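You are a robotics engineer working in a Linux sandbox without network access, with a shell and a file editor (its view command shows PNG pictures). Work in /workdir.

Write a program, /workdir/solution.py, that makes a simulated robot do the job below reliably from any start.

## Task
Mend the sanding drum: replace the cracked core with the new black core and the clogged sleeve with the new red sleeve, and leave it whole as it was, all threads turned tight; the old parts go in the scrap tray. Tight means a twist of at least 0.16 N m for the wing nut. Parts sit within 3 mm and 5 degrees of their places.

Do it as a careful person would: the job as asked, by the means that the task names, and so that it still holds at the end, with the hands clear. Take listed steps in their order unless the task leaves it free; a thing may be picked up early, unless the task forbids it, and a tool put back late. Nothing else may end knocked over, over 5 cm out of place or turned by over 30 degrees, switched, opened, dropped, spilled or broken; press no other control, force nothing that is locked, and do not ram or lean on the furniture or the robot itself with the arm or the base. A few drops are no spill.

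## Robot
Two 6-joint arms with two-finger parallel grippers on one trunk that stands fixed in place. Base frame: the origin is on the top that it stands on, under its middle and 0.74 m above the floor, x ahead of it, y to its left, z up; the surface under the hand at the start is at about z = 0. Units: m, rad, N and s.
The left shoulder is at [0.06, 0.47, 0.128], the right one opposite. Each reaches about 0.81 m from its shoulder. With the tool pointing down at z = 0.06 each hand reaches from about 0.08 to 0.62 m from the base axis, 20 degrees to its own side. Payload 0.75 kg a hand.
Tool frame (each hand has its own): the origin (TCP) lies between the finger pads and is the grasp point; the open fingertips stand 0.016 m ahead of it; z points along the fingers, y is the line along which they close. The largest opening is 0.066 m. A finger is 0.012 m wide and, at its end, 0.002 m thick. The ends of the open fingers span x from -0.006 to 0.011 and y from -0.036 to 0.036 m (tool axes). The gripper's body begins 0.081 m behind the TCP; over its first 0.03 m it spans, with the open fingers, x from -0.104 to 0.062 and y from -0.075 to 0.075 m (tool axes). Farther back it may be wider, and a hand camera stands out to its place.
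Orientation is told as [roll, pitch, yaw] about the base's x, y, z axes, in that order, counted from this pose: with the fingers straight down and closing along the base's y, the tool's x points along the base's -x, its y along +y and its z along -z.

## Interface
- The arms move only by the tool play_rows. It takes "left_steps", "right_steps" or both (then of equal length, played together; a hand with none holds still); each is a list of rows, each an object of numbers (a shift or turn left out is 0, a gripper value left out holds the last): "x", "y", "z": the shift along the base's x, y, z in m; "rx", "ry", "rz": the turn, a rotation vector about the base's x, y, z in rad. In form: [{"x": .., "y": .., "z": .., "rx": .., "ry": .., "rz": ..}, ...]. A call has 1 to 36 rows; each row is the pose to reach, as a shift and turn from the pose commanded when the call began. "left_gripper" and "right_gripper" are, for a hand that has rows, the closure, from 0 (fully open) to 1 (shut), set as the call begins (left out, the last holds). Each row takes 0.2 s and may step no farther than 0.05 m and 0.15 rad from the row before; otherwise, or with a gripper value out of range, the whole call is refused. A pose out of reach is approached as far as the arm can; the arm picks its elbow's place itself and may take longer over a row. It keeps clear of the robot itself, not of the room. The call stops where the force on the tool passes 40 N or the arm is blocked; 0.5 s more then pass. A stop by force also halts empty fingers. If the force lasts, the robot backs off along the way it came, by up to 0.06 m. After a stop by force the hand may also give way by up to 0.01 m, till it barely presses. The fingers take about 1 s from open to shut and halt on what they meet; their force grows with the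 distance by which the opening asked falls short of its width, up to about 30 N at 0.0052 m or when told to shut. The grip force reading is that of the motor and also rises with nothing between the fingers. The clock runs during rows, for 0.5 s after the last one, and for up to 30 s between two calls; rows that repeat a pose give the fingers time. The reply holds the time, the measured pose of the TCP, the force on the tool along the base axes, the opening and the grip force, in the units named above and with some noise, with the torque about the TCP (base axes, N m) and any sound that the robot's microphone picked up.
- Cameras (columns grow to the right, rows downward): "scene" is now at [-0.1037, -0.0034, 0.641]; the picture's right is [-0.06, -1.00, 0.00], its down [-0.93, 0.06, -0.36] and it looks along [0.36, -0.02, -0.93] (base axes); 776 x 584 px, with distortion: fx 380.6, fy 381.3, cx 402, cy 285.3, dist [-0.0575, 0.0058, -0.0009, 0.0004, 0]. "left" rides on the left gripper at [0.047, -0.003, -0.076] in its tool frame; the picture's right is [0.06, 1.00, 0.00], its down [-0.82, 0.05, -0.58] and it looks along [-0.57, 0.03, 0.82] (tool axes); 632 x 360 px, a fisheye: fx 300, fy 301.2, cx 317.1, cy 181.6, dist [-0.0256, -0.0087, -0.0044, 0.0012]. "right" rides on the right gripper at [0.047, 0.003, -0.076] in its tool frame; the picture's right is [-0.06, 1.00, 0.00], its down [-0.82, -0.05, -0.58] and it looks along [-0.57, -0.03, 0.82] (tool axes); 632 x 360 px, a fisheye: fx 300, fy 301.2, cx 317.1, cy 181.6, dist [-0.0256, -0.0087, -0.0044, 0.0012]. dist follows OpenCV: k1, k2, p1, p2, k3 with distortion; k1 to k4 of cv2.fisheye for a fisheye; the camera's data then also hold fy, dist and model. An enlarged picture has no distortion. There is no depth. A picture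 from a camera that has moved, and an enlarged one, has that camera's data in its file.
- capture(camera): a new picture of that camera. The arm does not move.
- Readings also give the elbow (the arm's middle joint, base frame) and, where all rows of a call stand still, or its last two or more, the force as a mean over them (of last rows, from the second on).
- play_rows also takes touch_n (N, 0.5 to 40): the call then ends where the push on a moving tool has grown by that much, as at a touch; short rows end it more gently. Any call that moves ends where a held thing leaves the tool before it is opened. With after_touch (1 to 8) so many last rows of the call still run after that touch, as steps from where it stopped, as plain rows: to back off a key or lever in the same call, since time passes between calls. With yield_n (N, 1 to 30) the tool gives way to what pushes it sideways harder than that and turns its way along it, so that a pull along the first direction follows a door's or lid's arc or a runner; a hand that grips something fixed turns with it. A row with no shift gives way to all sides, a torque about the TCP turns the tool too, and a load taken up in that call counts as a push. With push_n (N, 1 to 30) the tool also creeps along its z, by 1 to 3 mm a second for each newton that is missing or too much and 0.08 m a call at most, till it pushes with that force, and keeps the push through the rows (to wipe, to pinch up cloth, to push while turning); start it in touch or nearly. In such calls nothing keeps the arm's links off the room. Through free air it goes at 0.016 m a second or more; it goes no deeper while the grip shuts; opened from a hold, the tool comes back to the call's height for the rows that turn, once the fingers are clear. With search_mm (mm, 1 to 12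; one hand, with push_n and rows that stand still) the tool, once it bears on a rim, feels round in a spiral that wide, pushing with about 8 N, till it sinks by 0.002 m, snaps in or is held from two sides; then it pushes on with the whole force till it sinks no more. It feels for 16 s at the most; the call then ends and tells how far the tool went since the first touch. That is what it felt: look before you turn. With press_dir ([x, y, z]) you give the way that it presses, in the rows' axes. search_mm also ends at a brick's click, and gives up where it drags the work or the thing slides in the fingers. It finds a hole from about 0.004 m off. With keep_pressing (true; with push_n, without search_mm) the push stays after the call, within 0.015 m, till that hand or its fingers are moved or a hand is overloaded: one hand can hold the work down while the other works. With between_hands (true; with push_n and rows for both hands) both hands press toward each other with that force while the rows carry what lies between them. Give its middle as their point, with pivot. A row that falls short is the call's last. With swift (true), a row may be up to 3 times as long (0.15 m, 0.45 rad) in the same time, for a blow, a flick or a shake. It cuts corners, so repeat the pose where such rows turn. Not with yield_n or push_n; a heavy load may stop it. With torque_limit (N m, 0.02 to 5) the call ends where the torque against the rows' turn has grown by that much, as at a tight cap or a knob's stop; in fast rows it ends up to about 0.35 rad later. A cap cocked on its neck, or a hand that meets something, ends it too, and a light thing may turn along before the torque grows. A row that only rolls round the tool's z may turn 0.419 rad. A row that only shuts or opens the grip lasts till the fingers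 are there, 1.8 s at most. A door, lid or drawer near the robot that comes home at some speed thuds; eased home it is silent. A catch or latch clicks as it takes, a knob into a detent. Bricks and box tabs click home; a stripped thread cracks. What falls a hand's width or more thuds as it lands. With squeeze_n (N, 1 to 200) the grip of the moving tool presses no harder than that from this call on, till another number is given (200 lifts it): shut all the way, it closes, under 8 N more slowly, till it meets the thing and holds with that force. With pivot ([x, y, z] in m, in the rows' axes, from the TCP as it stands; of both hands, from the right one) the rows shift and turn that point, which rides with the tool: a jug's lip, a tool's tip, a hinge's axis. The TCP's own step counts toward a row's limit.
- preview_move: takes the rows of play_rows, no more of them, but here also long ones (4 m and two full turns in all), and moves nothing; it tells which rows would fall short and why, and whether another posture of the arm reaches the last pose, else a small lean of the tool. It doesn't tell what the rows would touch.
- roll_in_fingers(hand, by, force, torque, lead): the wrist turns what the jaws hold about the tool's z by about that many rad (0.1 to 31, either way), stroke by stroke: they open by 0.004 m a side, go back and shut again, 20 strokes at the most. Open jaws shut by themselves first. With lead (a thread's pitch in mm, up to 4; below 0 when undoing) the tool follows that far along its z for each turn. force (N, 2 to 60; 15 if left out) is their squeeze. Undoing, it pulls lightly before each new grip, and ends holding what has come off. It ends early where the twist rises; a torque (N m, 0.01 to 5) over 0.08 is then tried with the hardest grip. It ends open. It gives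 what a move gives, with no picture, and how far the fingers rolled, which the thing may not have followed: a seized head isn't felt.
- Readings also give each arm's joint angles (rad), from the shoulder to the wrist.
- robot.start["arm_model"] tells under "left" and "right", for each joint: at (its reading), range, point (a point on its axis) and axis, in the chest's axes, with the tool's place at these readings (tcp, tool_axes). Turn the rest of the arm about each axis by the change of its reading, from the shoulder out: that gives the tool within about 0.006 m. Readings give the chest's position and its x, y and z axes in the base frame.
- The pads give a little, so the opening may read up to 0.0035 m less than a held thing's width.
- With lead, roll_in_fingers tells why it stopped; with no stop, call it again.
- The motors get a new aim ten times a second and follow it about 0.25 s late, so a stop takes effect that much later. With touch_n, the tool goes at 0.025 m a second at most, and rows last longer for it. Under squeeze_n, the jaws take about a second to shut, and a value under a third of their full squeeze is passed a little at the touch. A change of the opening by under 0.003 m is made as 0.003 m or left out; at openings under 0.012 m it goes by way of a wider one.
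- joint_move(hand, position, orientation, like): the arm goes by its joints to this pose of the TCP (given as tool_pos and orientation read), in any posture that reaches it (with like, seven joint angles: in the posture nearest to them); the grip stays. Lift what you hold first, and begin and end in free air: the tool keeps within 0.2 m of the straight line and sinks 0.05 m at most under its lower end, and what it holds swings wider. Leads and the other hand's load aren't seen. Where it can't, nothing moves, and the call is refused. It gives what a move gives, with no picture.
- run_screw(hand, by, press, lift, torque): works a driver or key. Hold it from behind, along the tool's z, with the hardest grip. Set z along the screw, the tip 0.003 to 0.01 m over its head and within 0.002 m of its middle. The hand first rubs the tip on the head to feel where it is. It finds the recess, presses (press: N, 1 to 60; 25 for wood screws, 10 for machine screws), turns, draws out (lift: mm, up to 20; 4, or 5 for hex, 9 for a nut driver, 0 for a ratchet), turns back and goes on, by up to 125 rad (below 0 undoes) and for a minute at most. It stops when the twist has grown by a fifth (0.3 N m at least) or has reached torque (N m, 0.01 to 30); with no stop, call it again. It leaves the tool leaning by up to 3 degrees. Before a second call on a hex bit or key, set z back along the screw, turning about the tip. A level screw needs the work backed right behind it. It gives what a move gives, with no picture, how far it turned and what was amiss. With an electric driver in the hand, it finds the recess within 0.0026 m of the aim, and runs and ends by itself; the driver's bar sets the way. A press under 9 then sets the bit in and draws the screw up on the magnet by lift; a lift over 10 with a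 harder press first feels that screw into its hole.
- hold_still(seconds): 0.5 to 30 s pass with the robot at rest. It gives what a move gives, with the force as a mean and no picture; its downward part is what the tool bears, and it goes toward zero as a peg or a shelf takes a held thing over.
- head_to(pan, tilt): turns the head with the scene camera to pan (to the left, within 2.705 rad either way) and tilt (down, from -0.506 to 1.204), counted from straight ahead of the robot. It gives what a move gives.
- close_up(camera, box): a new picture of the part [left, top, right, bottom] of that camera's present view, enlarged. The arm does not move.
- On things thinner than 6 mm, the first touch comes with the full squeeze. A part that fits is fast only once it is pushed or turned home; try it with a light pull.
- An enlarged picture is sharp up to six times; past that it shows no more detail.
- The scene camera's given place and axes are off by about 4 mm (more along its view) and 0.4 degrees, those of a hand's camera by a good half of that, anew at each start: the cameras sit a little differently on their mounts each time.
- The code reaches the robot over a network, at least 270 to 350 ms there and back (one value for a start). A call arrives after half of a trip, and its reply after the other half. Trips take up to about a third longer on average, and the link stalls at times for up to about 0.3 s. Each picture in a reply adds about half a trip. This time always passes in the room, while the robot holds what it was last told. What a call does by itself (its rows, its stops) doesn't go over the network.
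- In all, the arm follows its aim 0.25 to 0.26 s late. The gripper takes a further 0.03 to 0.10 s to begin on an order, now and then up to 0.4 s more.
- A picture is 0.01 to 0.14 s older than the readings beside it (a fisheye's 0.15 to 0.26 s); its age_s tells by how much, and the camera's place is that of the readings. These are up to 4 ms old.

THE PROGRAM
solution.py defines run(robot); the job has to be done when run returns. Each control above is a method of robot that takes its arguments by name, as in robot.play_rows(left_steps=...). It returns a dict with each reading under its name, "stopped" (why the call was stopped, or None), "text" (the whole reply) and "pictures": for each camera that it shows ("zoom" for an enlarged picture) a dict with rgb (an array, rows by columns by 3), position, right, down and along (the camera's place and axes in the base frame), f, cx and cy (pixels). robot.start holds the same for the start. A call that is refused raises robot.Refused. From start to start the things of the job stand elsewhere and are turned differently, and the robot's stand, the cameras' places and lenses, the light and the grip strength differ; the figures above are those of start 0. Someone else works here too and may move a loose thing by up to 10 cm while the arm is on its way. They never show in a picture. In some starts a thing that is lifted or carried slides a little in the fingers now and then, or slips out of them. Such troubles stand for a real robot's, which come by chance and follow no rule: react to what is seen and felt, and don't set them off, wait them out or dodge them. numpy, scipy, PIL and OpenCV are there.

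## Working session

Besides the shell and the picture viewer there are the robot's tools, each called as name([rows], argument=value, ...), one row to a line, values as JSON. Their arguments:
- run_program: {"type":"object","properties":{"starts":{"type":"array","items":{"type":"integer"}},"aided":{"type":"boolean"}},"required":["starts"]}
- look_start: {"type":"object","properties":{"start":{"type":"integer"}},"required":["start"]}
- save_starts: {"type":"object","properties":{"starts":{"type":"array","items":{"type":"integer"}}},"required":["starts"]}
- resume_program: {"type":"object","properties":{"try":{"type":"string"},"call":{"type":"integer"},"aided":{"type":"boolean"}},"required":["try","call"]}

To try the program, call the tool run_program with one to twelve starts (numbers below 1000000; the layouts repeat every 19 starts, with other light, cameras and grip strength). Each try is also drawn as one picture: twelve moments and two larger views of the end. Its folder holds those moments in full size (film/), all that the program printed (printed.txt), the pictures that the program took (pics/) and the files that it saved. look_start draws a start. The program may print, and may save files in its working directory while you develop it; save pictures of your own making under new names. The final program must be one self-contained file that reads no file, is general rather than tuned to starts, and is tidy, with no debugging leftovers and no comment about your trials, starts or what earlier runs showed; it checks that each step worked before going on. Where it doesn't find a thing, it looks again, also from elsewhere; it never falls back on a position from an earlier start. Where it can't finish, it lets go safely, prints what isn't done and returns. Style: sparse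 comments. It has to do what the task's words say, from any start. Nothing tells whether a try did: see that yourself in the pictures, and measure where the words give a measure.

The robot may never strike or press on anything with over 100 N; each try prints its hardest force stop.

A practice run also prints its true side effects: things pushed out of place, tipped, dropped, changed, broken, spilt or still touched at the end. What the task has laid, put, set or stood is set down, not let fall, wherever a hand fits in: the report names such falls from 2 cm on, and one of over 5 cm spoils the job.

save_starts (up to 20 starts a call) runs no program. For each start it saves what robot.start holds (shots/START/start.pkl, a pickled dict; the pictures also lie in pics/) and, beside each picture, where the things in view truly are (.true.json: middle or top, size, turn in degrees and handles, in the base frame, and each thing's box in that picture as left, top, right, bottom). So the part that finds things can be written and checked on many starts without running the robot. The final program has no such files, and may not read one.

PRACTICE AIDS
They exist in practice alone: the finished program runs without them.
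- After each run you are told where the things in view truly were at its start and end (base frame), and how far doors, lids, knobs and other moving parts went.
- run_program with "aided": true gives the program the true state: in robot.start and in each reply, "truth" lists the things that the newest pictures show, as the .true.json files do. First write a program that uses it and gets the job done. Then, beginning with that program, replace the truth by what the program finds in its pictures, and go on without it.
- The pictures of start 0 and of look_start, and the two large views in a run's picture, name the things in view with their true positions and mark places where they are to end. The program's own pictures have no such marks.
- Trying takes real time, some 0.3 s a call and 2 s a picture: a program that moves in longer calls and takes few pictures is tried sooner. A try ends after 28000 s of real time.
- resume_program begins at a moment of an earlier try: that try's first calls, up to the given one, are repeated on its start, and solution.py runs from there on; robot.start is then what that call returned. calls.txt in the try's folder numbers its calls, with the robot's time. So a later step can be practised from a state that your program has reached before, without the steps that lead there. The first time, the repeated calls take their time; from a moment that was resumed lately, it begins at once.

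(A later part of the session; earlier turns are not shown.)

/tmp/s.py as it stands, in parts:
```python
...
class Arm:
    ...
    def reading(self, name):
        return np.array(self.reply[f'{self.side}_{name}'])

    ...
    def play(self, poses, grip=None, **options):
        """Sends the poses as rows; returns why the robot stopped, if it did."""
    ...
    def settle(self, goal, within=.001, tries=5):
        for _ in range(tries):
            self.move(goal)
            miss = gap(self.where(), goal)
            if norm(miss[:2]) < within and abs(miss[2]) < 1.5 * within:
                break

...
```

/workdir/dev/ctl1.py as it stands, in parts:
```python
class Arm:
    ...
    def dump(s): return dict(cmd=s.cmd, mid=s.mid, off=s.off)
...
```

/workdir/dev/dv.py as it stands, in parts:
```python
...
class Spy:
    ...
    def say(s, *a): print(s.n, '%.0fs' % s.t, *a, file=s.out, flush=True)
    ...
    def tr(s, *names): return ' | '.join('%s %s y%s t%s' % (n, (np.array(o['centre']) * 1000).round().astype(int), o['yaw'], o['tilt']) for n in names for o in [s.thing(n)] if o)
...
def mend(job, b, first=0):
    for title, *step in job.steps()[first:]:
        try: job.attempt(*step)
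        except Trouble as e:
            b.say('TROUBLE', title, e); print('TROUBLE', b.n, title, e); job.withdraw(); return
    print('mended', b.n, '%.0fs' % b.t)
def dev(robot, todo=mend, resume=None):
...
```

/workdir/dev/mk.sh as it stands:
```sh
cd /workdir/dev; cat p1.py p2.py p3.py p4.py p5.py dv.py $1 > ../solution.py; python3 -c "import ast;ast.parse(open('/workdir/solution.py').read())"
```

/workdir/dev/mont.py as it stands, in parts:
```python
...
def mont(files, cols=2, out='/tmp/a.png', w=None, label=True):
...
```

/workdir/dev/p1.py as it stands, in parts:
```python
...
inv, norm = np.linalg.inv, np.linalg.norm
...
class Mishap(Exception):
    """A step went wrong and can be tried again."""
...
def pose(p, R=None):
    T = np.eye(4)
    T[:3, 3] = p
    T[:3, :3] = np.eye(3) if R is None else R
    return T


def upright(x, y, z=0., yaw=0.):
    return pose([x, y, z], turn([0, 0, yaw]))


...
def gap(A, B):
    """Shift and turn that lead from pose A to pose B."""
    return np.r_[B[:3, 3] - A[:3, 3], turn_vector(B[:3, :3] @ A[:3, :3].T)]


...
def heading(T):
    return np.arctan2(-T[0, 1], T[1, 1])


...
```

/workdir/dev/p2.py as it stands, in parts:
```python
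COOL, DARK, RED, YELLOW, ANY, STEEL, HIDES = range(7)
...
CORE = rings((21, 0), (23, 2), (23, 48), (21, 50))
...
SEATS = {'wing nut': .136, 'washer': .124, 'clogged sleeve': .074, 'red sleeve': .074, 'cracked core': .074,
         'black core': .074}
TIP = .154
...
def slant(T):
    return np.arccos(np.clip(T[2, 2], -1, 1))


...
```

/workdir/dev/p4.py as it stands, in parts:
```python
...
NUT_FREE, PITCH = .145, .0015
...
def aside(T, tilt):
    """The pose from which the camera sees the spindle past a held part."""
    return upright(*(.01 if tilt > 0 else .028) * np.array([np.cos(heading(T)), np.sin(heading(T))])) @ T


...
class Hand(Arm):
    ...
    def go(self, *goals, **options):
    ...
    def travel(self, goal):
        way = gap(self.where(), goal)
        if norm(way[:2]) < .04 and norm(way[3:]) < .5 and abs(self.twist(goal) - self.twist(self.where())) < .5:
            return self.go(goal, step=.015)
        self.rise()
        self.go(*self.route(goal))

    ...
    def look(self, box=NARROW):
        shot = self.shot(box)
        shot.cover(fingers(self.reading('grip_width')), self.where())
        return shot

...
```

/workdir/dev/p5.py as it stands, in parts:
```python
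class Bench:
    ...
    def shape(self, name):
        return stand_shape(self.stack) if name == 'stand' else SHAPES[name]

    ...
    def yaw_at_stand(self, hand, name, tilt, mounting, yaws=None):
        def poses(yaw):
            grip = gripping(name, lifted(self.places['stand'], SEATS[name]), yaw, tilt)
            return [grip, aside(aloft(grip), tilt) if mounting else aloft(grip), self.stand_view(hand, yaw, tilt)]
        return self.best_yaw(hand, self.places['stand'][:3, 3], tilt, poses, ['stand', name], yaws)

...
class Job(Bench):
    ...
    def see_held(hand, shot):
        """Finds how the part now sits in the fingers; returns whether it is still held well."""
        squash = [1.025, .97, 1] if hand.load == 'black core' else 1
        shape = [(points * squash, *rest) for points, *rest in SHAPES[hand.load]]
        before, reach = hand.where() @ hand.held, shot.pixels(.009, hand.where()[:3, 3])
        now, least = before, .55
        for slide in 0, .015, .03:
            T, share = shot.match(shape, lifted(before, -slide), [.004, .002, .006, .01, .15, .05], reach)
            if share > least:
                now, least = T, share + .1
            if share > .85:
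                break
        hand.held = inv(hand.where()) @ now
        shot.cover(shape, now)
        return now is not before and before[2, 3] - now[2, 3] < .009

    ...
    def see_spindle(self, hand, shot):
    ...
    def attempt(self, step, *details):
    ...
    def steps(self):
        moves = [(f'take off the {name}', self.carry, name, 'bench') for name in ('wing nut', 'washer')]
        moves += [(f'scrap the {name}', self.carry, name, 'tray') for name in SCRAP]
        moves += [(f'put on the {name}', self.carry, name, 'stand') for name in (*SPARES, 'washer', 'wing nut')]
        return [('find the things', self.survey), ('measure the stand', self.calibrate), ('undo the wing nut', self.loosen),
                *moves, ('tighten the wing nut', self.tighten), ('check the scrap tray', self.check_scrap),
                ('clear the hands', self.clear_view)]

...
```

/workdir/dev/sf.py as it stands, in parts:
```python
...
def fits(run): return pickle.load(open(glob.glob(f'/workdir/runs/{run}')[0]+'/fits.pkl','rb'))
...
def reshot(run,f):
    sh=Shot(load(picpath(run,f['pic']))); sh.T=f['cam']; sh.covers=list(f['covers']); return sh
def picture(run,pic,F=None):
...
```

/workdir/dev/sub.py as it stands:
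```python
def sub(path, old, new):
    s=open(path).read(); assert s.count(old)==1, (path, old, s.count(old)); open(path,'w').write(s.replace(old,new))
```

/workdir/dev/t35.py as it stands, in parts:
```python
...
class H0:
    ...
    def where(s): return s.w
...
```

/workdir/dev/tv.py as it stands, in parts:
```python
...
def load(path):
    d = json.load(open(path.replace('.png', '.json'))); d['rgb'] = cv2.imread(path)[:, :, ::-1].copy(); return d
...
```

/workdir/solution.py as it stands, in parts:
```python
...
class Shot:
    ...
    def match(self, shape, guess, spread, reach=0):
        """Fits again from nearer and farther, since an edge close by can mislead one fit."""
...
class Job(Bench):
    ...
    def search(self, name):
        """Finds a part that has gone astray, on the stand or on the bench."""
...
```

```bash
cd /workdir/dev; cp p4.py old/p4_053.py; cp p5.py old/p5_053.py; python3 t7.py $(seq 0 18) > /tmp/before.txt 2>&1; python3 - <<'E'
from sub import sub
sub('p4.py', "(.01 if tilt > 0 else .028) * np.array", "(.028 - .03 * tilt) * np.array")
E
python3 t7.py $(seq 0 18) > /tmp/after.txt 2>&1; sed -i 's/ [0-9]*s$//' /tmp/before.txt /tmp/after.txt; diff /tmp/before.txt /tmp/after.txt; wc -l /tmp/after.txt; cat t7.py | head -40
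```

```text
9,10c9,10
< 8 [31 -6]  | r t0.00 -0.7 -0.0 [15 -9] | r t0.00 -0.0 -0.0 [ 21 -21] | r t0.00 -0.0 0.5 | r t0.00 -0.0 0.7 | r t0.20 0.5 0.0 | l t0.35 0.0 -0.0 | r t0.00 -0.0 0.0 | r t0.00 -0.0 0.0
< 9 [26  4]  | l t0.00 1.4 0.0 [13 17] | l t0.00 0.0 0.0 [19 29] | r t0.20 -0.0 0.7 | r t0.20 -0.0 0.7 | r t0.20 0.7 0.0 | l t0.00 0.0 0.0 | l t0.00 0.0 0.0 | l t0.00 0.0 0.0
---
> 8 [31 -6]  | r t0.00 -0.7 -0.0 [15 -9] | r t0.00 -0.0 -0.0 [ 21 -21] | r t0.00 -0.0 0.5 | r t0.00 -0.0 0.7 | r t0.20 0.5 0.0 | l t0.50 0.0 -0.0 | r t0.00 -0.0 0.0 | r t0.00 -0.0 0.0
> 9 [26  4]  | l t0.00 1.4 0.0 [13 17] | l t0.00 0.0 0.0 [19 29] | r t0.20 -0.0 0.7 | r t0.20 -0.0 0.7 | r t0.35 0.7 0.0 | l t0.00 0.0 0.0 | l t0.00 0.0 0.0 | l t0.00 0.0 0.0
19 /tmp/after.txt
from tv import *
class Fake:
    Refused = KeyError
    def __init__(s,st): s.start=st
    def capture(s,camera): return s.start
    def head_to(s,**k): pass
    def preview_move(s,**k): return {'text': ''}
def job(s):
    st=pickle.load(open(f'/workdir/shots/{s}/start.pkl','rb')); j=Job(Fake(st))
    for h in j.hands: h.resting=True
    j.survey(); j.nut=upright(0,0,.136,0.3); return j
if __name__=='__main__':
  for s in map(int,sys.argv[1:]):
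    t0=time.time(); j=job(s); line=''
    for name,target in (('wing nut', 'bench'), ('washer', 'bench'), ('clogged sleeve', 'tray'), ('cracked core', 'tray'),('black core', 'stand'), ('red sleeve', 'stand'), ('washer', 'stand'), ('wing nut', 'stand')):
        p=j.plan(name,target,ROOMY)
        if not p: line+=' | NO '+name; break
        h,yaw,tilt,end=p
        T=j.places['stand']@j.seated(name) if name in j.stack else j.places[name]
        if name in j.stack: j.stack.remove(name)
        else: del j.places[name]
        held=inv(gripping(name,T,yaw,tilt))@T
        spot,y2=j.plan_drop(h,name,held,target,end); P=putting(name,held,spot,y2,end)
        line+=' | %s t%.2f %.1f %.1f'%(h.side[0],tilt,wrap(yaw-h.azimuth(T[:3,3])),h.twist(P))+(' %s'%(P[:2,3]*100).round().astype(int) if target=='bench' else '')
        if target=='stand': j.stack.append(name)
        else: j.places[name]=tidied(name,P@held)
    print(s,(j.places['stand'][:2,3]*100).round().astype(int),line,'%.0fs'%(time.time()-t0),flush=True)
```

```bash
cd /workdir/dev; cat > e24.py <<'E'
def todo(job, b):
    rng = np.random.default_rng(int(abs(b.start['left_tool_pos'][0]) * 1e6))
    thread_on = Job.thread_on
    done = set()
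    def testing(j, hand, tilt):
        name = hand.load
        if name in ('black core', 'wing nut') and name not in done:
            done.add(name)
            yaw = j.yaw_at_stand(hand, name, tilt, True)
            seat = NUT_FREE if name == 'wing nut' else SEATS[name]
            at = lambda z: upright(*hand.stand[:2, 3], hand.stand[2, 3] + z, yaw) @ inv(hand.held)
            height = lambda: (hand.where() @ hand.held)[2, 3] - hand.stand[2, 3]
            for k in range(12):
                hand.travel(aside(at(TIP + .02), tilt)); shot = hand.look(); before = hand.held
                if not j.see_held(hand, shot): raise Mishap('shifted')
                j.see_spindle(hand, shot)
                if k: b.say('RUB moved', name, (gap(before, hand.held) * [1e3, 1e3, 1e3, 57, 57, 57]).round(1))
                a, size, radius = rng.uniform(0, 7), (.002, .003)[k // 2 % 2], (.003, .005)[k % 2]
                off = upright(size * np.cos(a), size * np.sin(a))
                hand.go(at(TIP + .014), step=.008); hand.settle(off @ at(TIP + .006), .0007)
                t0 = b.tr(name)
                hand.go(off @ at(max(TIP - .011, seat - .004)), step=.003, learn=False)
                h0 = h1 = height(); f0 = hand.reading('force')
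                if h0 > TIP - .005:
                    hand.play([pose(radius * np.sin(a / 6) ** .5 * np.array([np.cos(a), np.sin(a), 0])) @ hand.command for a in np.linspace(0, 6 * np.pi - 1e-9, 25)])
                    h1 = height()
                b.say('RUB', name, 'off %.0f r %.0f tilt %.2f h %.1f -> %.1f' % (size * 1e3, radius * 1e3, tilt, h0 * 1e3, h1 * 1e3), f0, hand.reading('force'), t0, '>', b.tr(name))
                hand.go(at(TIP + .02), step=.008)
        return thread_on(j, hand, tilt)
    Job.thread_on = testing
    mend(job, b)
def run(robot):
    dev(robot, todo)
E
sh mk.sh e24.py
```

```text
(no output)
```

run_program(starts=[142,143,141,123], aided=true)

```text
start 142: the program ran to its end; ended at 1189 s after 605 calls; force stops 0; side effects: none; picture: runs/055_start142/film.png
truly, at the start (base frame, m): guide wheel middle [0.25, 0.04, 0.068], turned -90.0 degrees; black core middle [0.131, -0.012, 0.025], turned 65.0 degrees; red sleeve middle [0.299, 0.209, 0.025], turned -87.0 degrees; clamp washer middle [0.25, 0.04, 0.13], turned -90.0 degrees; wing nut middle [0.25, 0.04, 0.149], turned -90.0 degrees; clogged sleeve middle [0.25, 0.04, 0.099], turned -90.0 degrees; scrap tray top [0.224, -0.226, 0.004], turned -85.0 degrees; leaflet middle [0.5, 0.057, 0.133], turned -84.0 degrees; scrap tray middle [0.224, -0.226, 0.018], turned -85.0 degrees
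truly, at the end (base frame, m): guide wheel middle [0.25, 0.039, 0.068], turned -91.0 degrees; black core middle [0.25, 0.039, 0.099], turned 69.0 degrees; red sleeve middle [0.25, 0.039, 0.099], turned -105.0 degrees; clamp washer middle [0.25, 0.04, 0.13], turned -89.0 degrees; wing nut middle [0.25, 0.04, 0.149], turned 28.0 degrees; cracked core middle [0.227, -0.264, 0.029], turned -66.0 degrees; clogged sleeve middle [0.221, -0.19, 0.029], turned -72.0 degrees; scrap tray top [0.225, -0.224, 0.004], turned -85.0 degrees; scrap tray middle [0.225, -0.224, 0.018], turned -85.0 degrees; oil can middle [0.58, 0.57, 0.093], turned -60.0 degrees
Trying again: the black core is not where it was.
Trying again: the black core does not go on.
Trying again: shifted.
mended 605 1184s

start 143: the program ran to its end; ended at 1271 s after 675 calls; force stops 0; side effects: none; picture: runs/055_start143/film.png
truly, at the start (base frame, m): guide wheel middle [0.3, 0.04, 0.068], turned -90.0 degrees; black core middle [0.247, 0.283, 0.025], turned 170.0 degrees; red sleeve middle [0.294, 0.157, 0.025], turned -171.0 degrees; clamp washer middle [0.3, 0.04, 0.13], turned -90.0 degrees; wing nut middle [0.3, 0.04, 0.149], turned -90.0 degrees; clogged sleeve middle [0.3, 0.04, 0.099], turned -90.0 degrees; scrap tray top [0.174, -0.149, 0.004], turned -79.0 degrees; leaflet middle [0.482, -0.077, 0.133], turned -89.0 degrees
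truly, at the end (base frame, m): guide wheel middle [0.301, 0.04, 0.068], turned -88.0 degrees; black core middle [0.3, 0.04, 0.099], turned 61.0 degrees; red sleeve middle [0.3, 0.039, 0.099], turned 77.0 degrees; clamp washer middle [0.3, 0.041, 0.13], turned -4.0 degrees; wing nut middle [0.3, 0.04, 0.149], turned 166.0 degrees; cracked core middle [0.184, -0.187, 0.029], turned -43.0 degrees; clogged sleeve middle [0.167, -0.112, 0.029], turned -38.0 degrees; scrap tray top [0.175, -0.148, 0.004], turned -79.0 degrees; oil can middle [0.63, 0.57, 0.093], turned -60.0 degrees
Trying again: the black core does not go on.
Trying again: the wing nut has shifted in the fingers.
mended 675 1268s

start 141: the program ran to its end; ended at 1029 s after 537 calls; force stops 0; side effects: none; picture: runs/055_start141/film.png
truly, at the start (base frame, m): guide wheel middle [0.3, -0.06, 0.068], turned -90.0 degrees; black core middle [0.135, 0.053, 0.025], turned -164.0 degrees; red sleeve middle [0.277, 0.085, 0.025], turned 94.0 degrees; clamp washer middle [0.3, -0.06, 0.13], turned -90.0 degrees; wing nut middle [0.3, -0.06, 0.149], turned -90.0 degrees; clogged sleeve middle [0.3, -0.06, 0.099], turned -90.0 degrees; scrap tray top [0.356, -0.344, 0.004], turned -118.0 degrees; scrap tray middle [0.356, -0.344, 0.018], turned -118.0 degrees; leaflet middle [0.542, 0.044, 0.133], turned -89.0 degrees; oil can middle [0.63, 0.47, 0.093], turned -60.0 degrees
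truly, at the end (base frame, m): guide wheel middle [0.301, -0.06, 0.068], turned -90.0 degrees; black core middle [0.3, -0.06, 0.099], turned 140.0 degrees; red sleeve middle [0.301, -0.06, 0.099], turned 88.0 degrees; clamp washer middle [0.3, -0.06, 0.13], turned -90.0 degrees; wing nut middle [0.3, -0.06, 0.149], turned -24.0 degrees; cracked core middle [0.342, -0.377, 0.029], turned -84.0 degrees; clogged sleeve middle [0.373, -0.313, 0.029], turned -94.0 degrees; scrap tray top [0.356, -0.344, 0.004], turned -118.0 degrees; scrap tray middle [0.356, -0.344, 0.018], turned -118.0 degrees; oil can middle [0.63, 0.47, 0.093], turned -60.0 degrees
Trying again: shifted.
mended 537 1025s

start 123: the program ran to its end; ended at 1051 s after 526 calls; force stops 0; side effects: none; picture: runs/055_start123/film.png
truly, at the start (base frame, m): guide wheel middle [0.25, 0.04, 0.068], turned -90.0 degrees; black core middle [0.131, -0.012, 0.025], turned 65.0 degrees; red sleeve middle [0.299, 0.209, 0.025], turned -87.0 degrees; clamp washer middle [0.25, 0.04, 0.13], turned -90.0 degrees; wing nut middle [0.25, 0.04, 0.149], turned -90.0 degrees; clogged sleeve middle [0.25, 0.04, 0.099], turned -90.0 degrees; scrap tray top [0.224, -0.226, 0.004], turned -85.0 degrees; scrap tray middle [0.224, -0.226, 0.018], turned -85.0 degrees; leaflet middle [0.5, 0.057, 0.133], turned -84.0 degrees
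truly, at the end (base frame, m): guide wheel middle [0.251, 0.04, 0.068], turned -90.0 degrees; black core middle [0.25, 0.04, 0.099], turned 98.0 degrees; red sleeve middle [0.25, 0.04, 0.099], turned -104.0 degrees; clamp washer middle [0.25, 0.04, 0.13], turned -89.0 degrees; wing nut middle [0.25, 0.04, 0.149], turned 28.0 degrees; cracked core middle [0.225, -0.263, 0.029], turned -67.0 degrees; clogged sleeve middle [0.223, -0.186, 0.029], turned -73.0 degrees; scrap tray top [0.225, -0.224, 0.004], turned -85.0 degrees; scrap tray middle [0.225, -0.224, 0.018], turned -85.0 degrees; oil can middle [0.58, 0.57, 0.093], turned -60.0 degrees
Trying again: shifted.
Trying again: shifted.
mended 526 1047s
```

```bash
cd /workdir/dev; cp old/final_053.py ../solution.py; cat > t47.py <<'E'
import re,glob,sys
for p in sorted(glob.glob('/workdir/runs/%s_*/trace.txt'%sys.argv[1])):
    print(p.split('/')[3]); q=''
    for l in open(p):
        m=re.search(r'fit see_spindle q(\S+)',l)
        if m: q=m[1]
        if 'RUB moved' in l: print('   mv',re.search(r'\[(.*)\]',l)[1].split()[2:5])
        elif 'RUB' in l:
            m=re.match(r'(\d+) \S+ RUB (\w+) \w+ (.*?) \[.*\] \[.*\] \D*(\[.*?\]) \S+ (t\d+) > \D*(\[.*?\]) \S+ (t\d+)',l); print(*m.groups(),'q',q,end='')
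        elif 'MISHAP' in l: print('\n',l.strip()[:90])
    print()
E
python3 t47.py 055
```

```text
055_start123
209 black off 2 r 3 tilt 0.35 h 141.1 -> 141.1 [251  40 185] t1 [249  39 166] t1 q 0.85   mv ['-1.4', '0.1', '4.4']
219 black off 2 r 5 tilt 0.35 h 142.6 -> 142.6 [250  35 182] t5 [250  38 167] t5 q 0.78   mv ['-0.3', '-0.2', '0.9']
226 black off 3 r 3 tilt 0.35 h 145.2 -> 145.2 [246  37 183] t6 [249  38 169] t7 q 1.00   mv ['0.3', '-0.2', '-0.3']
233 black off 3 r 5 tilt 0.35 h 155.2 -> 133.1 [252  37 184] t6 [250  39 157] t1 q 1.00   mv ['-1.9', '-0.2', '4.2']
240 black off 2 r 3 tilt 0.35 h 155.7 -> 155.4 [249  42 181] t5 [250  46 178] t4 q 1.00   mv ['-4.5', '-0.6', '7.']
248 black off 2 r 5 tilt 0.35 h 157.5 -> 148.1 [252  41 179] t1 [252  45 169] t16 q 1.00
 251 501s MISHAP carry Mishap('shifted') ['carry:1357', '<genexpr>:1357', 'transfer:1338', 
382 wing off 2 r 3 tilt 0.00 h 153.1 -> 153.0 [249  39 171] t1 [249  38 165] t1 q 0.97   mv ['-0.3', '-0.1', '3.8']
391 wing off 2 r 5 tilt 0.00 h 150.5 -> 141.6 [251  38 172] t1 [250  40 158] t0 q 1.00   mv ['-0.1', '0.', '0.5']
401 wing off 3 r 3 tilt 0.00 h 144.1 -> 144.1 [248  37 172] t1 [250  39 159] t8 q 0.97   mv ['-1.5', '0.1', '6.']
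410 wing off 3 r 5 tilt 0.00 h 151.0 -> 139.0 [247  43 173] t6 [245  43 160] t29 q 0.95
 413 784s MISHAP carry Mishap('shifted') ['carry:1357', '<genexpr>:1357', 'transfer:1338', 

055_start141
202 black off 2 r 3 tilt 0.20 h 142.1 -> 142.1 [300 -61 185] t0 [299 -61 168] t1 q 0.82   mv ['-0.4', '0.', '5.8']
208 black off 2 r 5 tilt 0.20 h 148.1 -> 148.1 [296 -64 186] t6 [298 -63 174] t7 q 0.93   mv ['-0.2', '-0.', '0.2']
216 black off 3 r 3 tilt 0.20 h 151.5 -> 151.0 [294 -65 186] t7 [295 -63 178] t5 q 0.72   mv ['-1.5', '-0.1', '1.9']
224 black off 3 r 5 tilt 0.20 h 142.2 -> 142.2 [300 -59 186] t6 [300 -59 168] t3 q 0.78   mv ['-1.8', '-0.', '6.9']
232 black off 2 r 3 tilt 0.20 h 143.4 -> 143.4 [300 -62 186] t5 [300 -61 170] t4 q 0.55   mv ['-0.4', '0.1', '0.4']
240 black off 2 r 5 tilt 0.20 h 146.1 -> 146.1 [297 -64 187] t5 [298 -62 172] t5 q 0.55   mv ['0.3', '0.2', '-0.2']
247 black off 3 r 3 tilt 0.20 h 146.0 -> 146.0 [301 -63 186] t5 [300 -61 172] t1 q 0.55   mv ['-0.7', '0.1', '2.9']
255 black off 3 r 5 tilt 0.20 h 151.0 -> 136.1 [301 -60 186] t4 [300 -61 163] t1 q 0.53   mv ['-1.2', '0.4', '3.1']
263 black off 2 r 3 tilt 0.20 h 150.1 -> 139.9 [300 -61 186] t4 [301 -59 166] t4 q 0.50   mv ['-2.', '-0.2', '5.5']
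271 black off 2 r 5 tilt 0.20 h 144.5 -> 144.5 [296 -62 185] t4 [299 -62 170] t4 q 0.50   mv ['0.6', '0.5', '-0.9']
281 black off 3 r 3 tilt 0.20 h 146.7 -> 146.7 [298 -64 186] t4 [298 -62 173] t5 q 0.47   mv ['-1.5', '0.7', '-4.']
287 black off 3 r 5 tilt 0.20 h 143.8 -> 143.8 [301 -62 184] t1 [300 -61 168] t1 q 0.53397 wing off 2 r 3 tilt 0.00 h 144.7 -> 144.7 [298 -62 173] t1 [300 -60 158] t0 q 0.93   mv ['-0.8', '-0.', '0.7']
404 wing off 2 r 5 tilt 0.00 h 145.2 -> 145.2 [300 -59 173] t1 [300 -60 158] t0 q 0.93   mv ['1.', '0.1', '0.2']
413 wing off 3 r 3 tilt 0.00 h 153.4 -> 153.4 [300 -57 171] t1 [298 -57 166] t0 q 0.95   mv ['-0.2', '-0.', '2.']
419 wing off 3 r 5 tilt 0.00 h 144.3 -> 144.3 [303 -62 171] t1 [302 -61 160] t9 q 0.93
 422 760s MISHAP carry Mishap('shifted') ['carry:1357', '<genexpr>:1357', 'transfer:1338', 

055_start142

 199 404s MISHAP see_part Mishap('the black core is not where it was') ['see_part:1194']
232 black off 2 r 3 tilt 0.00 h 152.0 -> 152.1 [248  39 186] t1 [247  40 178] t1 q 0.95   mv ['-0.1', '-0.', '-0.1']
241 black off 2 r 5 tilt 0.00 h 151.7 -> 151.5 [248  43 186] t1 [246  43 179] t8 q 0.95   mv ['-0.9', '-0.2', '-8.7']
250 black off 3 r 3 tilt 0.00 h 152.4 -> 154.1 [252  43 185] t2 [250  44 180] t2 q 0.90   mv ['1.3', '-0.2', '-1.5']
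259 black off 3 r 5 tilt 0.00 h 150.7 -> 148.7 [251  39 186] t2 [252  39 174] t4 q 1.00   mv ['0.1', '-0.4', '2.5']
268 black off 2 r 3 tilt 0.00 h 147.9 -> 147.9 [252  41 185] t2 [251  41 174] t2 q 1.00   mv ['-1.2', '-0.2', '-0.1']
276 black off 2 r 5 tilt 0.00 h 149.5 -> 151.3 [252  39 184] t3 [251  41 175] t2 q 1.00   mv ['-0.2', '-0.2', '-1.']
285 black off 3 r 3 tilt 0.00 h 147.5 -> 147.5 [253  41 186] t3 [252  40 174] t2 q 1.00   mv ['1.4', '-0.2', '0.2']
296 black off 3 r 5 tilt 0.00 h 152.2 -> 154.3 [251  35 189] t3 [250  39 181] t2 q 1.00   mv ['0.1', '-0.2', '-0.5']
305 black off 2 r 3 tilt 0.00 h 146.4 -> 146.4 [252  41 188] t3 [251  41 175] t3 q 1.00   mv ['-2.6', '-0.1', '-0.6']
312 black off 2 r 5 tilt 0.00 h 154.7 -> 154.6 [247  40 183] t4 [246  43 179] t13 q 0.95   mv ['0.7', '-0.1', '-1.3']
323 black off 3 r 3 tilt 0.00 h 157.6 -> 156.7 [252  35 184] t11 [252  35 180] t7 q 0.00   mv ['-0.2', '-0.1', '0.3']
330 black off 3 r 5 tilt 0.00 h 152.9 -> 153.1 [253  39 186] t5 [252  38 179] t6 q 0.00
 356 686s MISHAP thread_on Mishap('the black core does not go on') ['thread_on:1329']
488 wing off 2 r 3 tilt 0.00 h 144.0 -> 144.0 [251  41 171] t1 [252  40 160] t10 q 1.00
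 491 903s MISHAP carry Mishap('shifted') ['carry:1357', '<genexpr>:1357', 'transfer:1338', 

055_start143
210 black off 2 r 3 tilt 0.00 h 143.4 -> 143.4 [299  40 186] t0 [299  40 170] t0 q 1.00   mv ['-1.1', '0.', '-2.4']
216 black off 2 r 5 tilt 0.00 h 146.3 -> 146.3 [300  41 185] t3 [299  41 171] t3 q 1.00   mv ['-0.3', '0.1', '-0.1']
223 black off 3 r 3 tilt 0.00 h 154.6 -> 154.8 [299  36 184] t3 [298  37 179] t3 q 0.70   mv ['0.4', '0.1', '-0.1']
231 black off 3 r 5 tilt 0.00 h 153.6 -> 153.1 [303  41 185] t3 [301  41 179] t3 q 0.93   mv ['0.4', '0.2', '-0.1']
241 black off 2 r 3 tilt 0.00 h 144.5 -> 144.5 [298  40 186] t3 [298  39 171] t3 q 0.93   mv ['0.1', '0.2', '0.']
252 black off 2 r 5 tilt 0.00 h 151.4 -> 152.0 [299  36 186] t3 [298  39 178] t3 q 0.68   mv ['-0.', '0.2', '-0.']
262 black off 3 r 3 tilt 0.00 h 152.7 -> 151.1 [298  36 185] t3 [298  39 177] t3 q 0.78   mv ['-0.1', '0.2', '-0.2']
271 black off 3 r 5 tilt 0.00 h 152.9 -> 154.0 [301  42 186] t3 [300  43 180] t4 q 0.70   mv ['0.1', '0.2', '-0.1']
279 black off 2 r 3 tilt 0.00 h 152.9 -> 154.6 [300  37 185] t3 [300  39 180] t4 q 0.93   mv ['0.1', '0.1', '0.']
287 black off 2 r 5 tilt 0.00 h 143.0 -> 143.0 [298  39 186] t3 [298  39 169] t3 q 0.93   mv ['0.', '0.', '0.']
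296 black off 3 r 3 tilt 0.00 h 152.8 -> 153.5 [303  39 186] t3 [303  41 180] t4 q 0.95   mv ['-0.1', '0.1', '-0.1']
303 black off 3 r 5 tilt 0.00 h 152.9 -> 153.4 [304  39 186] t3 [302  40 180] t4 q 0.90
 328 619s MISHAP thread_on Mishap('the black core does not go on') ['thread_on:1329']
460 wing off 2 r 3 tilt 0.00 h 151.5 -> 152.7 [301  42 174] t1 [301  44 167] t2 q 0.97   mv ['0.1', '0.', '0.']
469 wing off 2 r 5 tilt 0.00 h 145.7 -> 145.7 [299  41 172] t1 [300  40 158] t0 q 1.00   mv ['0.5', '0.', '0.6']
480 wing off 3 r 3 tilt 0.00 h 154.2 -> 153.7 [305  40 173] t1 [303  40 166] t2 q 1.00   mv ['-0.1', '0.', '0.1']
489 wing off 3 r 5 tilt 0.00 h 152.9 -> 144.7 [300  37 172] t1 [300  40 158] t0 q 0.97   mv ['-0.9', '-0.1', '0.2']
496 wing off 2 r 3 tilt 0.00 h 154.0 -> 154.1 [303  41 172] t1 [302  41 166] t2 q 1.00   mv ['-0.1', '-0.1', '-0.']
503 wing off 2 r 5 tilt 0.00 h 153.8 -> 153.4 [302  41 172] t1 [300  41 165] t6 q 0.97   mv ['-0.', '-0.', '-4.5']
511 wing off 3 r 3 tilt 0.00 h 153.6 -> 154.1 [303  42 172] t1 [304  43 166] t2 q 0.97   mv ['-0.5', '-0.', '-0.']
522 wing off 3 r 5 tilt 0.00 h 153.7 -> 154.3 [302  36 172] t1 [300  38 166] t2 q 0.60   mv ['0.2', '-0.', '-0.']
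530 wing off 2 r 3 tilt 0.00 h 145.6 -> 145.6 [299  41 172] t1 [300  40 158] t0 q 1.00   mv ['0.5', '0.1', '0.5']
540 wing off 2 r 5 tilt 0.00 h 145.6 -> 145.6 [299  40 172] t1 [300  40 158] t0 q 1.00   mv ['-0.1', '0.', '0.4']
547 wing off 3 r 3 tilt 0.00 h 153.8 -> 153.9 [300  37 173] t1 [298  38 166] t2 q 1.00   mv ['-0.4', '0.', '0.1']
553 wing off 3 r 5 tilt 0.00 h 141.9 -> 141.9 [301  43 172] t1 [303  43 160] t22 q 1.00
 557 1010s MISHAP thread_on Mishap('the wing nut has shifted in the fingers') ['thread_on:1
```

```bash
cd /workdir/dev; cat > t48.py <<'E'
from sf import *
for run in sys.argv[1:]:
    F=fits(run); L={x[0]:x for x in pickle.load(open(f'/workdir/runs/{run}/log.pkl','rb'))}
    done=set()
    for f in F:
        if f['who'].startswith('see_held') and len(f['shape'])==1 and f['shape'][0][1]==DARK and f['pic'] not in done:
            done.add(f['pic'])
            t=[o for o in f['truth'] if o['name']=='black core'][0]
            r=[L[k][3] for k in range(f['pic'],f['pic']-5,-1) if 'left_grip_width' in L[k][3]][0]
            print(run,f['pic'],'w',min(r['left_grip_width'],r['right_grip_width']),max(r['left_finger_force'],r['right_finger_force']),'q%.2f'%f['q'],'slant %.1f'%np.degrees(slant(f['T'])),'true',t['tilt'],t['size'])
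E
python3 t48.py 055_start123 055_start141 055_start143 054_start143 | cut -c1-120; python3 sf.py 4 390 055_start141:199,205,213,236 055_start143:207,213 054_start143:211,217 2>&1 | tail -1
```

```text
055_start123 204 w 0.0437 13.1 q1.00 slant 1.0 true 1 [0.046, 0.046, 0.05]
055_start123 212 w 0.0455 15.0 q0.72 slant 4.3 true 1 [0.046, 0.046, 0.05]
055_start123 222 w 0.0455 15.0 q0.68 slant 1.0 true 5 [0.046, 0.046, 0.05]
055_start123 229 w 0.0455 15.4 q0.70 slant 0.3 true 6 [0.046, 0.046, 0.05]
055_start123 236 w 0.0455 15.2 q0.70 slant 4.2 true 1 [0.046, 0.046, 0.05]
055_start123 243 w 0.0455 14.9 q0.64 slant 7.4 true 6 [0.046, 0.046, 0.05]
055_start123 251 w 0.0454 15.0 q0.47 slant 5.2 true 15 [0.046, 0.046, 0.05]
055_start123 254 w 0.0454 14.6 q0.69 slant 7.3 true 15 [0.046, 0.046, 0.05]
055_start123 286 w 0.0427 13.5 q1.00 slant 0.9 true 0 [0.046, 0.046, 0.05]
055_start141 198 w 0.0432 14.5 q1.00 slant 0.6 true 0 [0.046, 0.046, 0.05]
055_start141 205 w 0.045 16.4 q0.76 slant 5.6 true 1 [0.046, 0.046, 0.05]
055_start141 211 w 0.045 17.0 q0.76 slant 0.3 true 7 [0.046, 0.046, 0.05]
055_start141 219 w 0.045 16.1 q0.78 slant 1.9 true 4 [0.046, 0.046, 0.05]
055_start141 227 w 0.045 15.7 q0.75 slant 7.2 true 3 [0.046, 0.046, 0.05]
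055_start141 235 w 0.045 16.0 q0.71 slant 0.5 true 4 [0.046, 0.046, 0.05]
055_start141 243 w 0.045 15.9 q0.73 slant 0.1 true 5 [0.046, 0.046, 0.05]
055_start141 250 w 0.045 15.7 q0.69 slant 3.2 true 1 [0.046, 0.046, 0.05]
055_start141 258 w 0.0444 14.0 q0.70 slant 2.8 true 2 [0.046, 0.046, 0.05]
055_start141 266 w 0.0441 13.5 q0.68 slant 5.3 true 2 [0.046, 0.046, 0.05]
055_start141 274 w 0.0441 12.7 q0.65 slant 0.9 true 5 [0.046, 0.046, 0.05]
055_start141 284 w 0.0441 12.8 q0.63 slant 4.1 true 5 [0.046, 0.046, 0.05]
055_start141 291 w 0.0441 13.0 q0.63 slant 1.6 true 1 [0.046, 0.046, 0.05]
055_start143 206 w 0.0434 14.3 q1.00 slant 0.5 true 1 [0.046, 0.046, 0.05]
055_start143 213 w 0.0454 17.0 q0.65 slant 2.4 true 0 [0.046, 0.046, 0.05]
055_start143 219 w 0.0454 17.0 q0.64 slant 0.2 true 3 [0.046, 0.046, 0.05]
055_start143 226 w 0.0454 17.6 q0.65 slant 0.2 true 3 [0.046, 0.046, 0.05]
055_start143 234 w 0.0451 16.2 q0.70 slant 0.1 true 3 [0.046, 0.046, 0.05]
055_start143 244 w 0.0451 16.1 q0.68 slant 0.3 true 3 [0.046, 0.046, 0.05]
055_start143 255 w 0.0451 16.0 q0.71 slant 0.2 true 3 [0.046, 0.046, 0.05]
055_start143 265 w 0.0451 16.0 q0.74 slant 0.3 true 3 [0.046, 0.046, 0.05]
055_start143 274 w 0.0451 16.1 q0.66 slant 0.4 true 3 [0.046, 0.046, 0.05]
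055_start143 282 w 0.0451 16.4 q0.67 slant 0.2 true 3 [0.046, 0.046, 0.05]
055_start143 290 w 0.0451 16.6 q0.66 slant 0.1 true 3 [0.046, 0.046, 0.05]
055_start143 299 w 0.0451 16.8 q0.68 slant 0.3 true 3 [0.046, 0.046, 0.05]
055_start143 307 w 0.0451 16.3 q0.68 slant 0.3 true 3 [0.046, 0.046, 0.05]
055_start143 313 w 0.0451 16.6 q0.67 slant 0.1 true 3 [0.046, 0.046, 0.05]
055_start143 321 w 0.0451 16.2 q0.65 slant 0.1 true 4 [0.046, 0.046, 0.05]
055_start143 331 w 0.0451 16.5 q0.89 slant 1.5 true 3 [0.046, 0.046, 0.05]
055_start143 359 w 0.0432 13.7 q1.00 slant 0.5 true 0 [0.046, 0.046, 0.05]
054_start143 204 w 0.0434 14.2 q0.99 slant 0.4 true 0 [0.046, 0.046, 0.05]
054_start143 211 w 0.0434 13.8 q1.00 slant 0.4 true 0 [0.046, 0.046, 0.05]
054_start143 217 w 0.0454 17.4 q0.65 slant 2.3 true 0 [0.046, 0.046, 0.05]
054_start143 225 w 0.0451 16.4 q0.98 slant 0.3 true 2 [0.046, 0.046, 0.05]
054_start143 253 w 0.0432 14.1 q1.00 slant 1.0 true 1 [0.046, 0.046, 0.05]
054_start143 263 w 0.0432 14.0 q1.00 slant 0.2 true 0 [0.046, 0.046, 0.05]
KeyError: 199
```

```bash
cd /workdir/dev; cat > t49.py <<'E'
from sf import *
from multiprocessing import Pool
def one(run):
    out=[]
    try: F=fits(run); L={x[0]:x for x in pickle.load(open(f'/workdir/runs/{run}/log.pkl','rb'))}
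    except Exception: return out
    done=set()
    for f in F:
        if f['who'].startswith('see_held') and len(f['shape'])==1 and f['shape'][0][1]==DARK and f['pic'] not in done:
            done.add(f['pic'])
            t=[o for o in f['truth'] or [] if o['name']=='black core']
            if not t: continue
            r=[L[k][3] for k in range(f['pic'],f['pic']-5,-1) if k in L and 'left_grip_width' in L[k][3]][0]
            sh=reshot(run,f); row=[]
            for s in [1.025,.97,1],[1,1,1],[1,.99,1]:
                T,q=sh.match([(CORE*s,DARK,1)],f['guess'],*f['args']); row.append((q,np.degrees(slant(T))))
            out.append((run,f['pic'],min(r['left_grip_width'],r['right_grip_width']),t[0]['tilt'],row))
    return out
if __name__=='__main__':
    runs=[p.split('/')[-1] for p in sorted(glob.glob('/workdir/runs/0[45]*')) if int(p.split('/')[-1][:3])>=41]
    with Pool(2) as P: R=sum(P.map(one,runs,1),[])
    R=[r for r in R if r[3]<20]
    pickle.dump(R,open('t49.pkl','wb'))
    for lo,hi in (0,.043),(.043,.0435),(.0435,.044),(.044,.0445),(.0445,.045),(.045,.05):
        S=[r for r in R if lo<=r[2]<hi]
        if S: print(lo,len(S),' | '.join('q %.2f min %.2f err %.1f max %.1f'%(np.mean([r[4][k][0] for r in S]),min(r[4][k][0] for r in S),np.mean([abs(r[4][k][1]-r[3]) for r in S]),max(abs(r[4][k][1]-r[3]) for r in S)) for k in range(3)),'round wins',sum(r[4][1][0]>r[4][0][0] for r in S))
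    e=[abs(max(r[4][:2])[1]-r[3]) for r in R]; print('best of both',np.mean(e),np.max(e))
    for r in R:
        if abs(max(r[4][:2])[1]-r[3])>1.8 or max(r[4][:2])[0]<.85: print(*r[:4],np.round(r[4],2).tolist())
E
python3 t49.py
```

```text
0 30 q 0.88 min 0.31 err 0.9 max 5.1 | q 0.64 min 0.25 err 2.2 max 5.6 | q 0.73 min 0.29 err 1.9 max 4.4 round wins 2
0.043 21 q 0.99 min 0.93 err 0.4 max 1.5 | q 0.65 min 0.57 err 2.2 max 6.1 | q 0.75 min 0.65 err 2.5 max 5.8 round wins 0
0.0435 21 q 1.00 min 0.98 err 0.4 max 1.2 | q 0.67 min 0.59 err 2.8 max 6.6 | q 0.77 min 0.69 err 2.2 max 4.2 round wins 0
0.044 6 q 0.67 min 0.63 err 2.2 max 4.1 | q 0.90 min 0.81 err 0.5 max 0.9 | q 0.81 min 0.52 err 1.9 max 5.8 round wins 6
0.0445 6 q 0.73 min 0.61 err 4.4 max 10.9 | q 0.93 min 0.55 err 1.6 max 6.7 | q 0.94 min 0.68 err 2.1 max 9.3 round wins 5
0.045 43 q 0.70 min 0.47 err 3.0 max 9.8 | q 0.99 min 0.88 err 0.5 max 3.1 | q 0.97 min 0.83 err 0.9 max 4.2 round wins 43
best of both 0.6282017550006003 10.856567542419583
046_start128 218 0.0429 1 [[0.31, 0.4], [0.25, 0.91], [0.29, 0.65]]
046_start128 221 0.0423 12 [[0.42, 6.9], [0.55, 6.43], [0.54, 7.58]]
046_start128 230 0.0423 1 [[0.55, 2.75], [0.48, 1.25], [0.46, 1.19]]
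046_start128 239 0.0422 0 [[0.51, 2.51], [0.4, 1.02], [0.4, 0.92]]
046_start128 248 0.0423 1 [[0.35, 3.08], [0.32, 1.74], [0.32, 1.63]]
046_start128 257 0.0423 1 [[0.63, 2.81], [0.36, 1.22], [0.36, 1.47]]
048_start129 248 0.0423 8 [[0.95, 6.57], [0.98, 5.32], [1.0, 5.88]]
055_start123 254 0.0454 15 [[0.69, 7.25], [0.88, 11.89], [0.86, 10.83]]
055_start141 274 0.0441 5 [[0.65, 0.88], [0.81, 4.68], [0.76, 3.67]]
055_start141 284 0.0441 5 [[0.63, 4.07], [0.82, 4.54], [0.78, 3.53]]
055_start142 315 0.0447 12 [[0.84, 1.14], [0.55, 5.33], [0.68, 2.71]]
```

```bash
cd /workdir/dev; python3 - <<'E'
from sub import sub
sub('p5.py', "squash = [1.025, .97, 1] if hand.load == 'black core' else 1", "squash = [1.025, .97, 1] if hand.load == 'black core' and hand.reading('grip_width') < .044 else 1")
E
python3 - <<'E'
import sys; sys.path.insert(0,'/workdir/dev')
from sf import *
ims=[]
for run,p in ('055_start141',198),('055_start123',204),('055_start123',286),('054_start143',204),('055_start143',206),('055_start141',235):
    im=picture(run,p); h,w=im.shape[:2]; ims.append(im[:h//2,w//4:3*w//4].copy()); print(run,p,[(f['who'],round(f['q'],2)) for f in fits(run) if f['pic']==p])
mont(ims,3,w=480)
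E
```

```text
055_start141 198 [('see_held:match', np.float64(1.0)), ('see_spindle:fit', np.float64(0.57)), ('see_spindle:fit', np.float64(0.82))]
055_start123 204 [('see_held:match', np.float64(1.0)), ('see_spindle:fit', np.float64(0.69)), ('see_spindle:fit', np.float64(0.85))]
055_start123 286 [('see_held:match', np.float64(1.0)), ('see_spindle:fit', np.float64(0.69)), ('see_spindle:fit', np.float64(1.0))]
054_start143 204 [('see_held:match', np.float64(0.99)), ('see_spindle:fit', np.float64(0.74)), ('see_spindle:fit', np.float64(0.85))]
055_start143 206 [('see_held:match', np.float64(1.0)), ('see_spindle:fit', np.float64(0.86)), ('see_spindle:fit', np.float64(1.0))]
055_start141 235 [('see_held:match', np.float64(0.71)), ('see_held:match', np.float64(0.72)), ('see_held:match', np.float64(0.23)), ('see_spindle:fit', np.float64(0.42)), ('see_spindle:fit', np.float64(0.55))]
```

View /tmp/a.png

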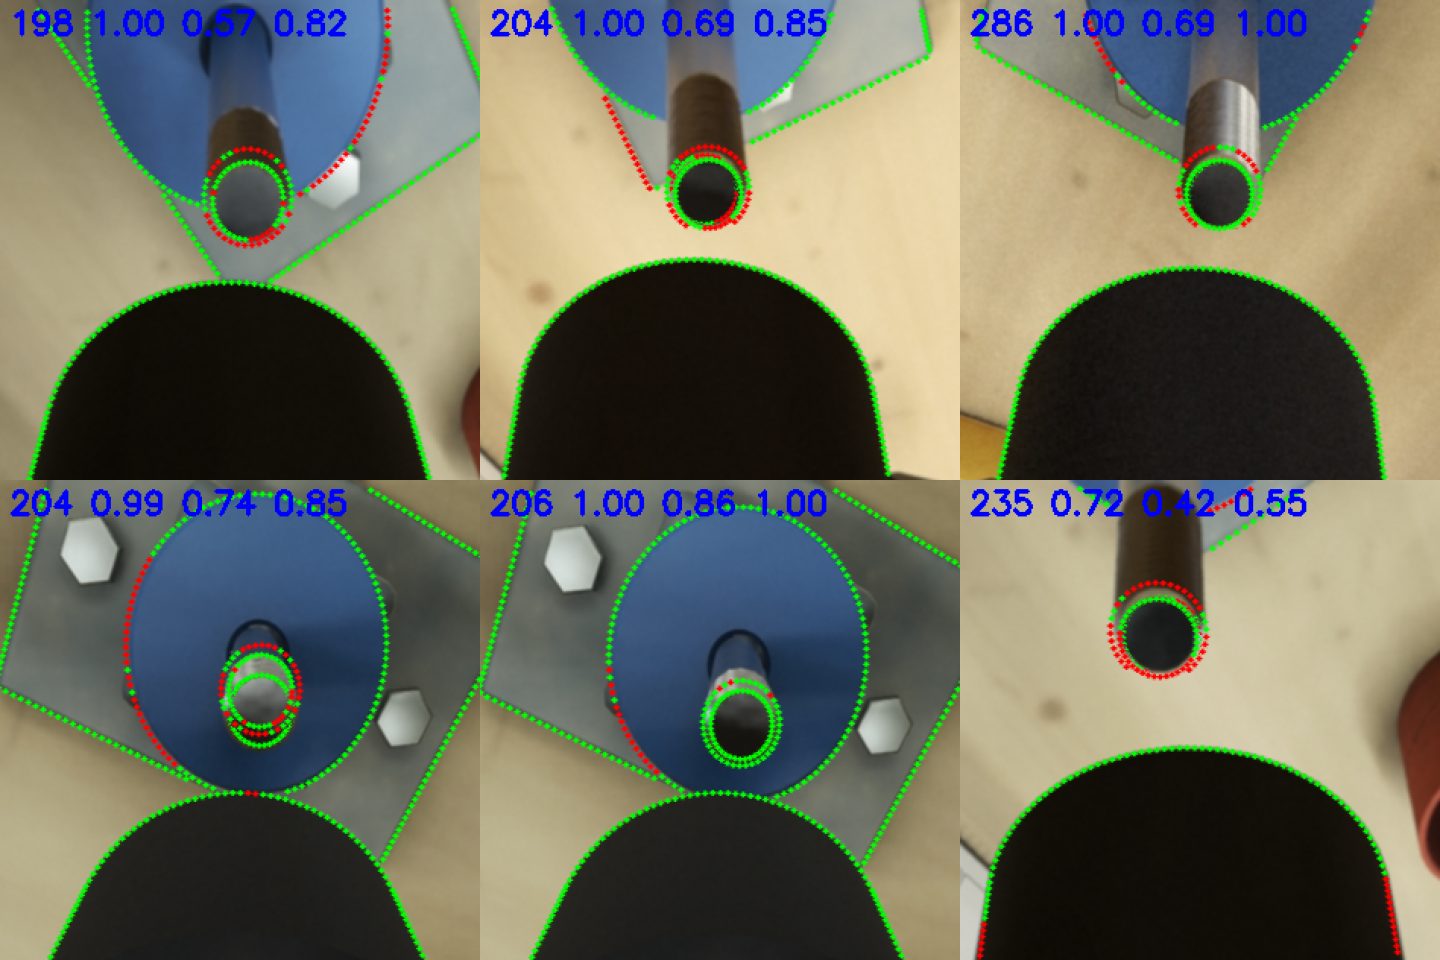

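```bash
cd /workdir/dev; awk -F'|' '{print $1, "|", $6, "|", $7, "|", $8, "|", $9}' /tmp/after.txt | grep -v "t0.00.*t0.00.*t0.00.*t0.00"; cat > e25.py <<'E'
def todo(job, b):
    thread_on = Job.thread_on
    done = set()
    def testing(j, hand, tilt):
        name = hand.load
        if name == 'black core' and name not in done:
            done.add(name)
            yaw = j.yaw_at_stand(hand, name, tilt, True)
            seat = SEATS[name]
            at = lambda z: upright(*hand.stand[:2, 3], hand.stand[2, 3] + z, yaw) @ inv(hand.held)
            height = lambda: (hand.where() @ hand.held)[2, 3] - hand.stand[2, 3]
            stand = hand.stand
            for k in range(12):
                hand.stand = stand
                d = (.028 - .03 * tilt, .01)[k % 2]
                T = at(TIP + .02)
                hand.travel(upright(d * np.cos(heading(T)), d * np.sin(heading(T))) @ T); shot = hand.look(); before = hand.held
                if not j.see_held(hand, shot): raise Mishap('shifted')
                j.see_spindle(hand, shot)
                if k: b.say('RUB moved', name, (gap(before, hand.held) * [1e3, 1e3, 1e3, 57, 57, 57]).round(1))
                hand.go(at(TIP + .014), at(TIP + .014), step=.008); hand.settle(at(TIP + .006), .0007)
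                t0 = b.tr(name)
                hand.go(at(max(TIP - .011, seat - .004)), step=.003, learn=False)
                b.say('RUB', name, 'd %.0f tilt %.2f h %.1f st %s' % (d * 1e3, tilt, height() * 1e3, '%.1f %.1f %.1f' % tuple(hand.stand[:3, 3] * 1e3)), hand.reading('force'), hand.reading('force'), t0, '>', b.tr(name))
                hand.go(at(TIP + .02), step=.008)
        return thread_on(j, hand, tilt)
    Job.thread_on = testing
    for title, *step in job.steps()[:9]: job.attempt(*step)
def run(robot):
    dev(robot, todo)
E
sh mk.sh e25.py
```

```text
1 [30  9]   |  l t0.35 -2.2 -0.0  |  l t0.00 0.0 0.0  |  l t0.00 0.0 0.0  |  l t0.00 0.0 0.0
3 [16 10]   |  l t0.00 0.0 -0.0  |  l t0.20 0.5 -0.0  |  l t0.00 1.8 0.0  |  l t0.00 0.0 0.0
4 [20  9]   |  l t0.00 0.0 -0.0  |  l t0.20 0.0 -0.0  |  l t0.00 -0.2 0.0  |  l t0.00 0.0 0.0
6 [25 -6]   |  r t0.00 -1.3 0.0  |  l t0.35 -1.2 -0.0  |  r t0.00 -0.0 0.0  |  r t0.00 -0.0 0.0
8 [31 -6]   |  r t0.20 0.5 0.0  |  l t0.50 0.0 -0.0  |  r t0.00 -0.0 0.0  |  r t0.00 -0.0 0.0
9 [26  4]   |  r t0.35 0.7 0.0  |  l t0.00 0.0 0.0  |  l t0.00 0.0 0.0  |  l t0.00 0.0 0.0
11 [25 -6]   |  l t0.35 0.3 -0.0  |  l t0.35 0.0 -0.0  |  r t0.00 -0.3 0.0  |  r t0.00 -2.3 0.0
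13 [30  0]   |  l t0.20 0.0 -0.0  |  l t0.20 0.0 -0.0  |  r t0.20 -0.0 0.0  |  r t0.20 -0.0 0.0
```

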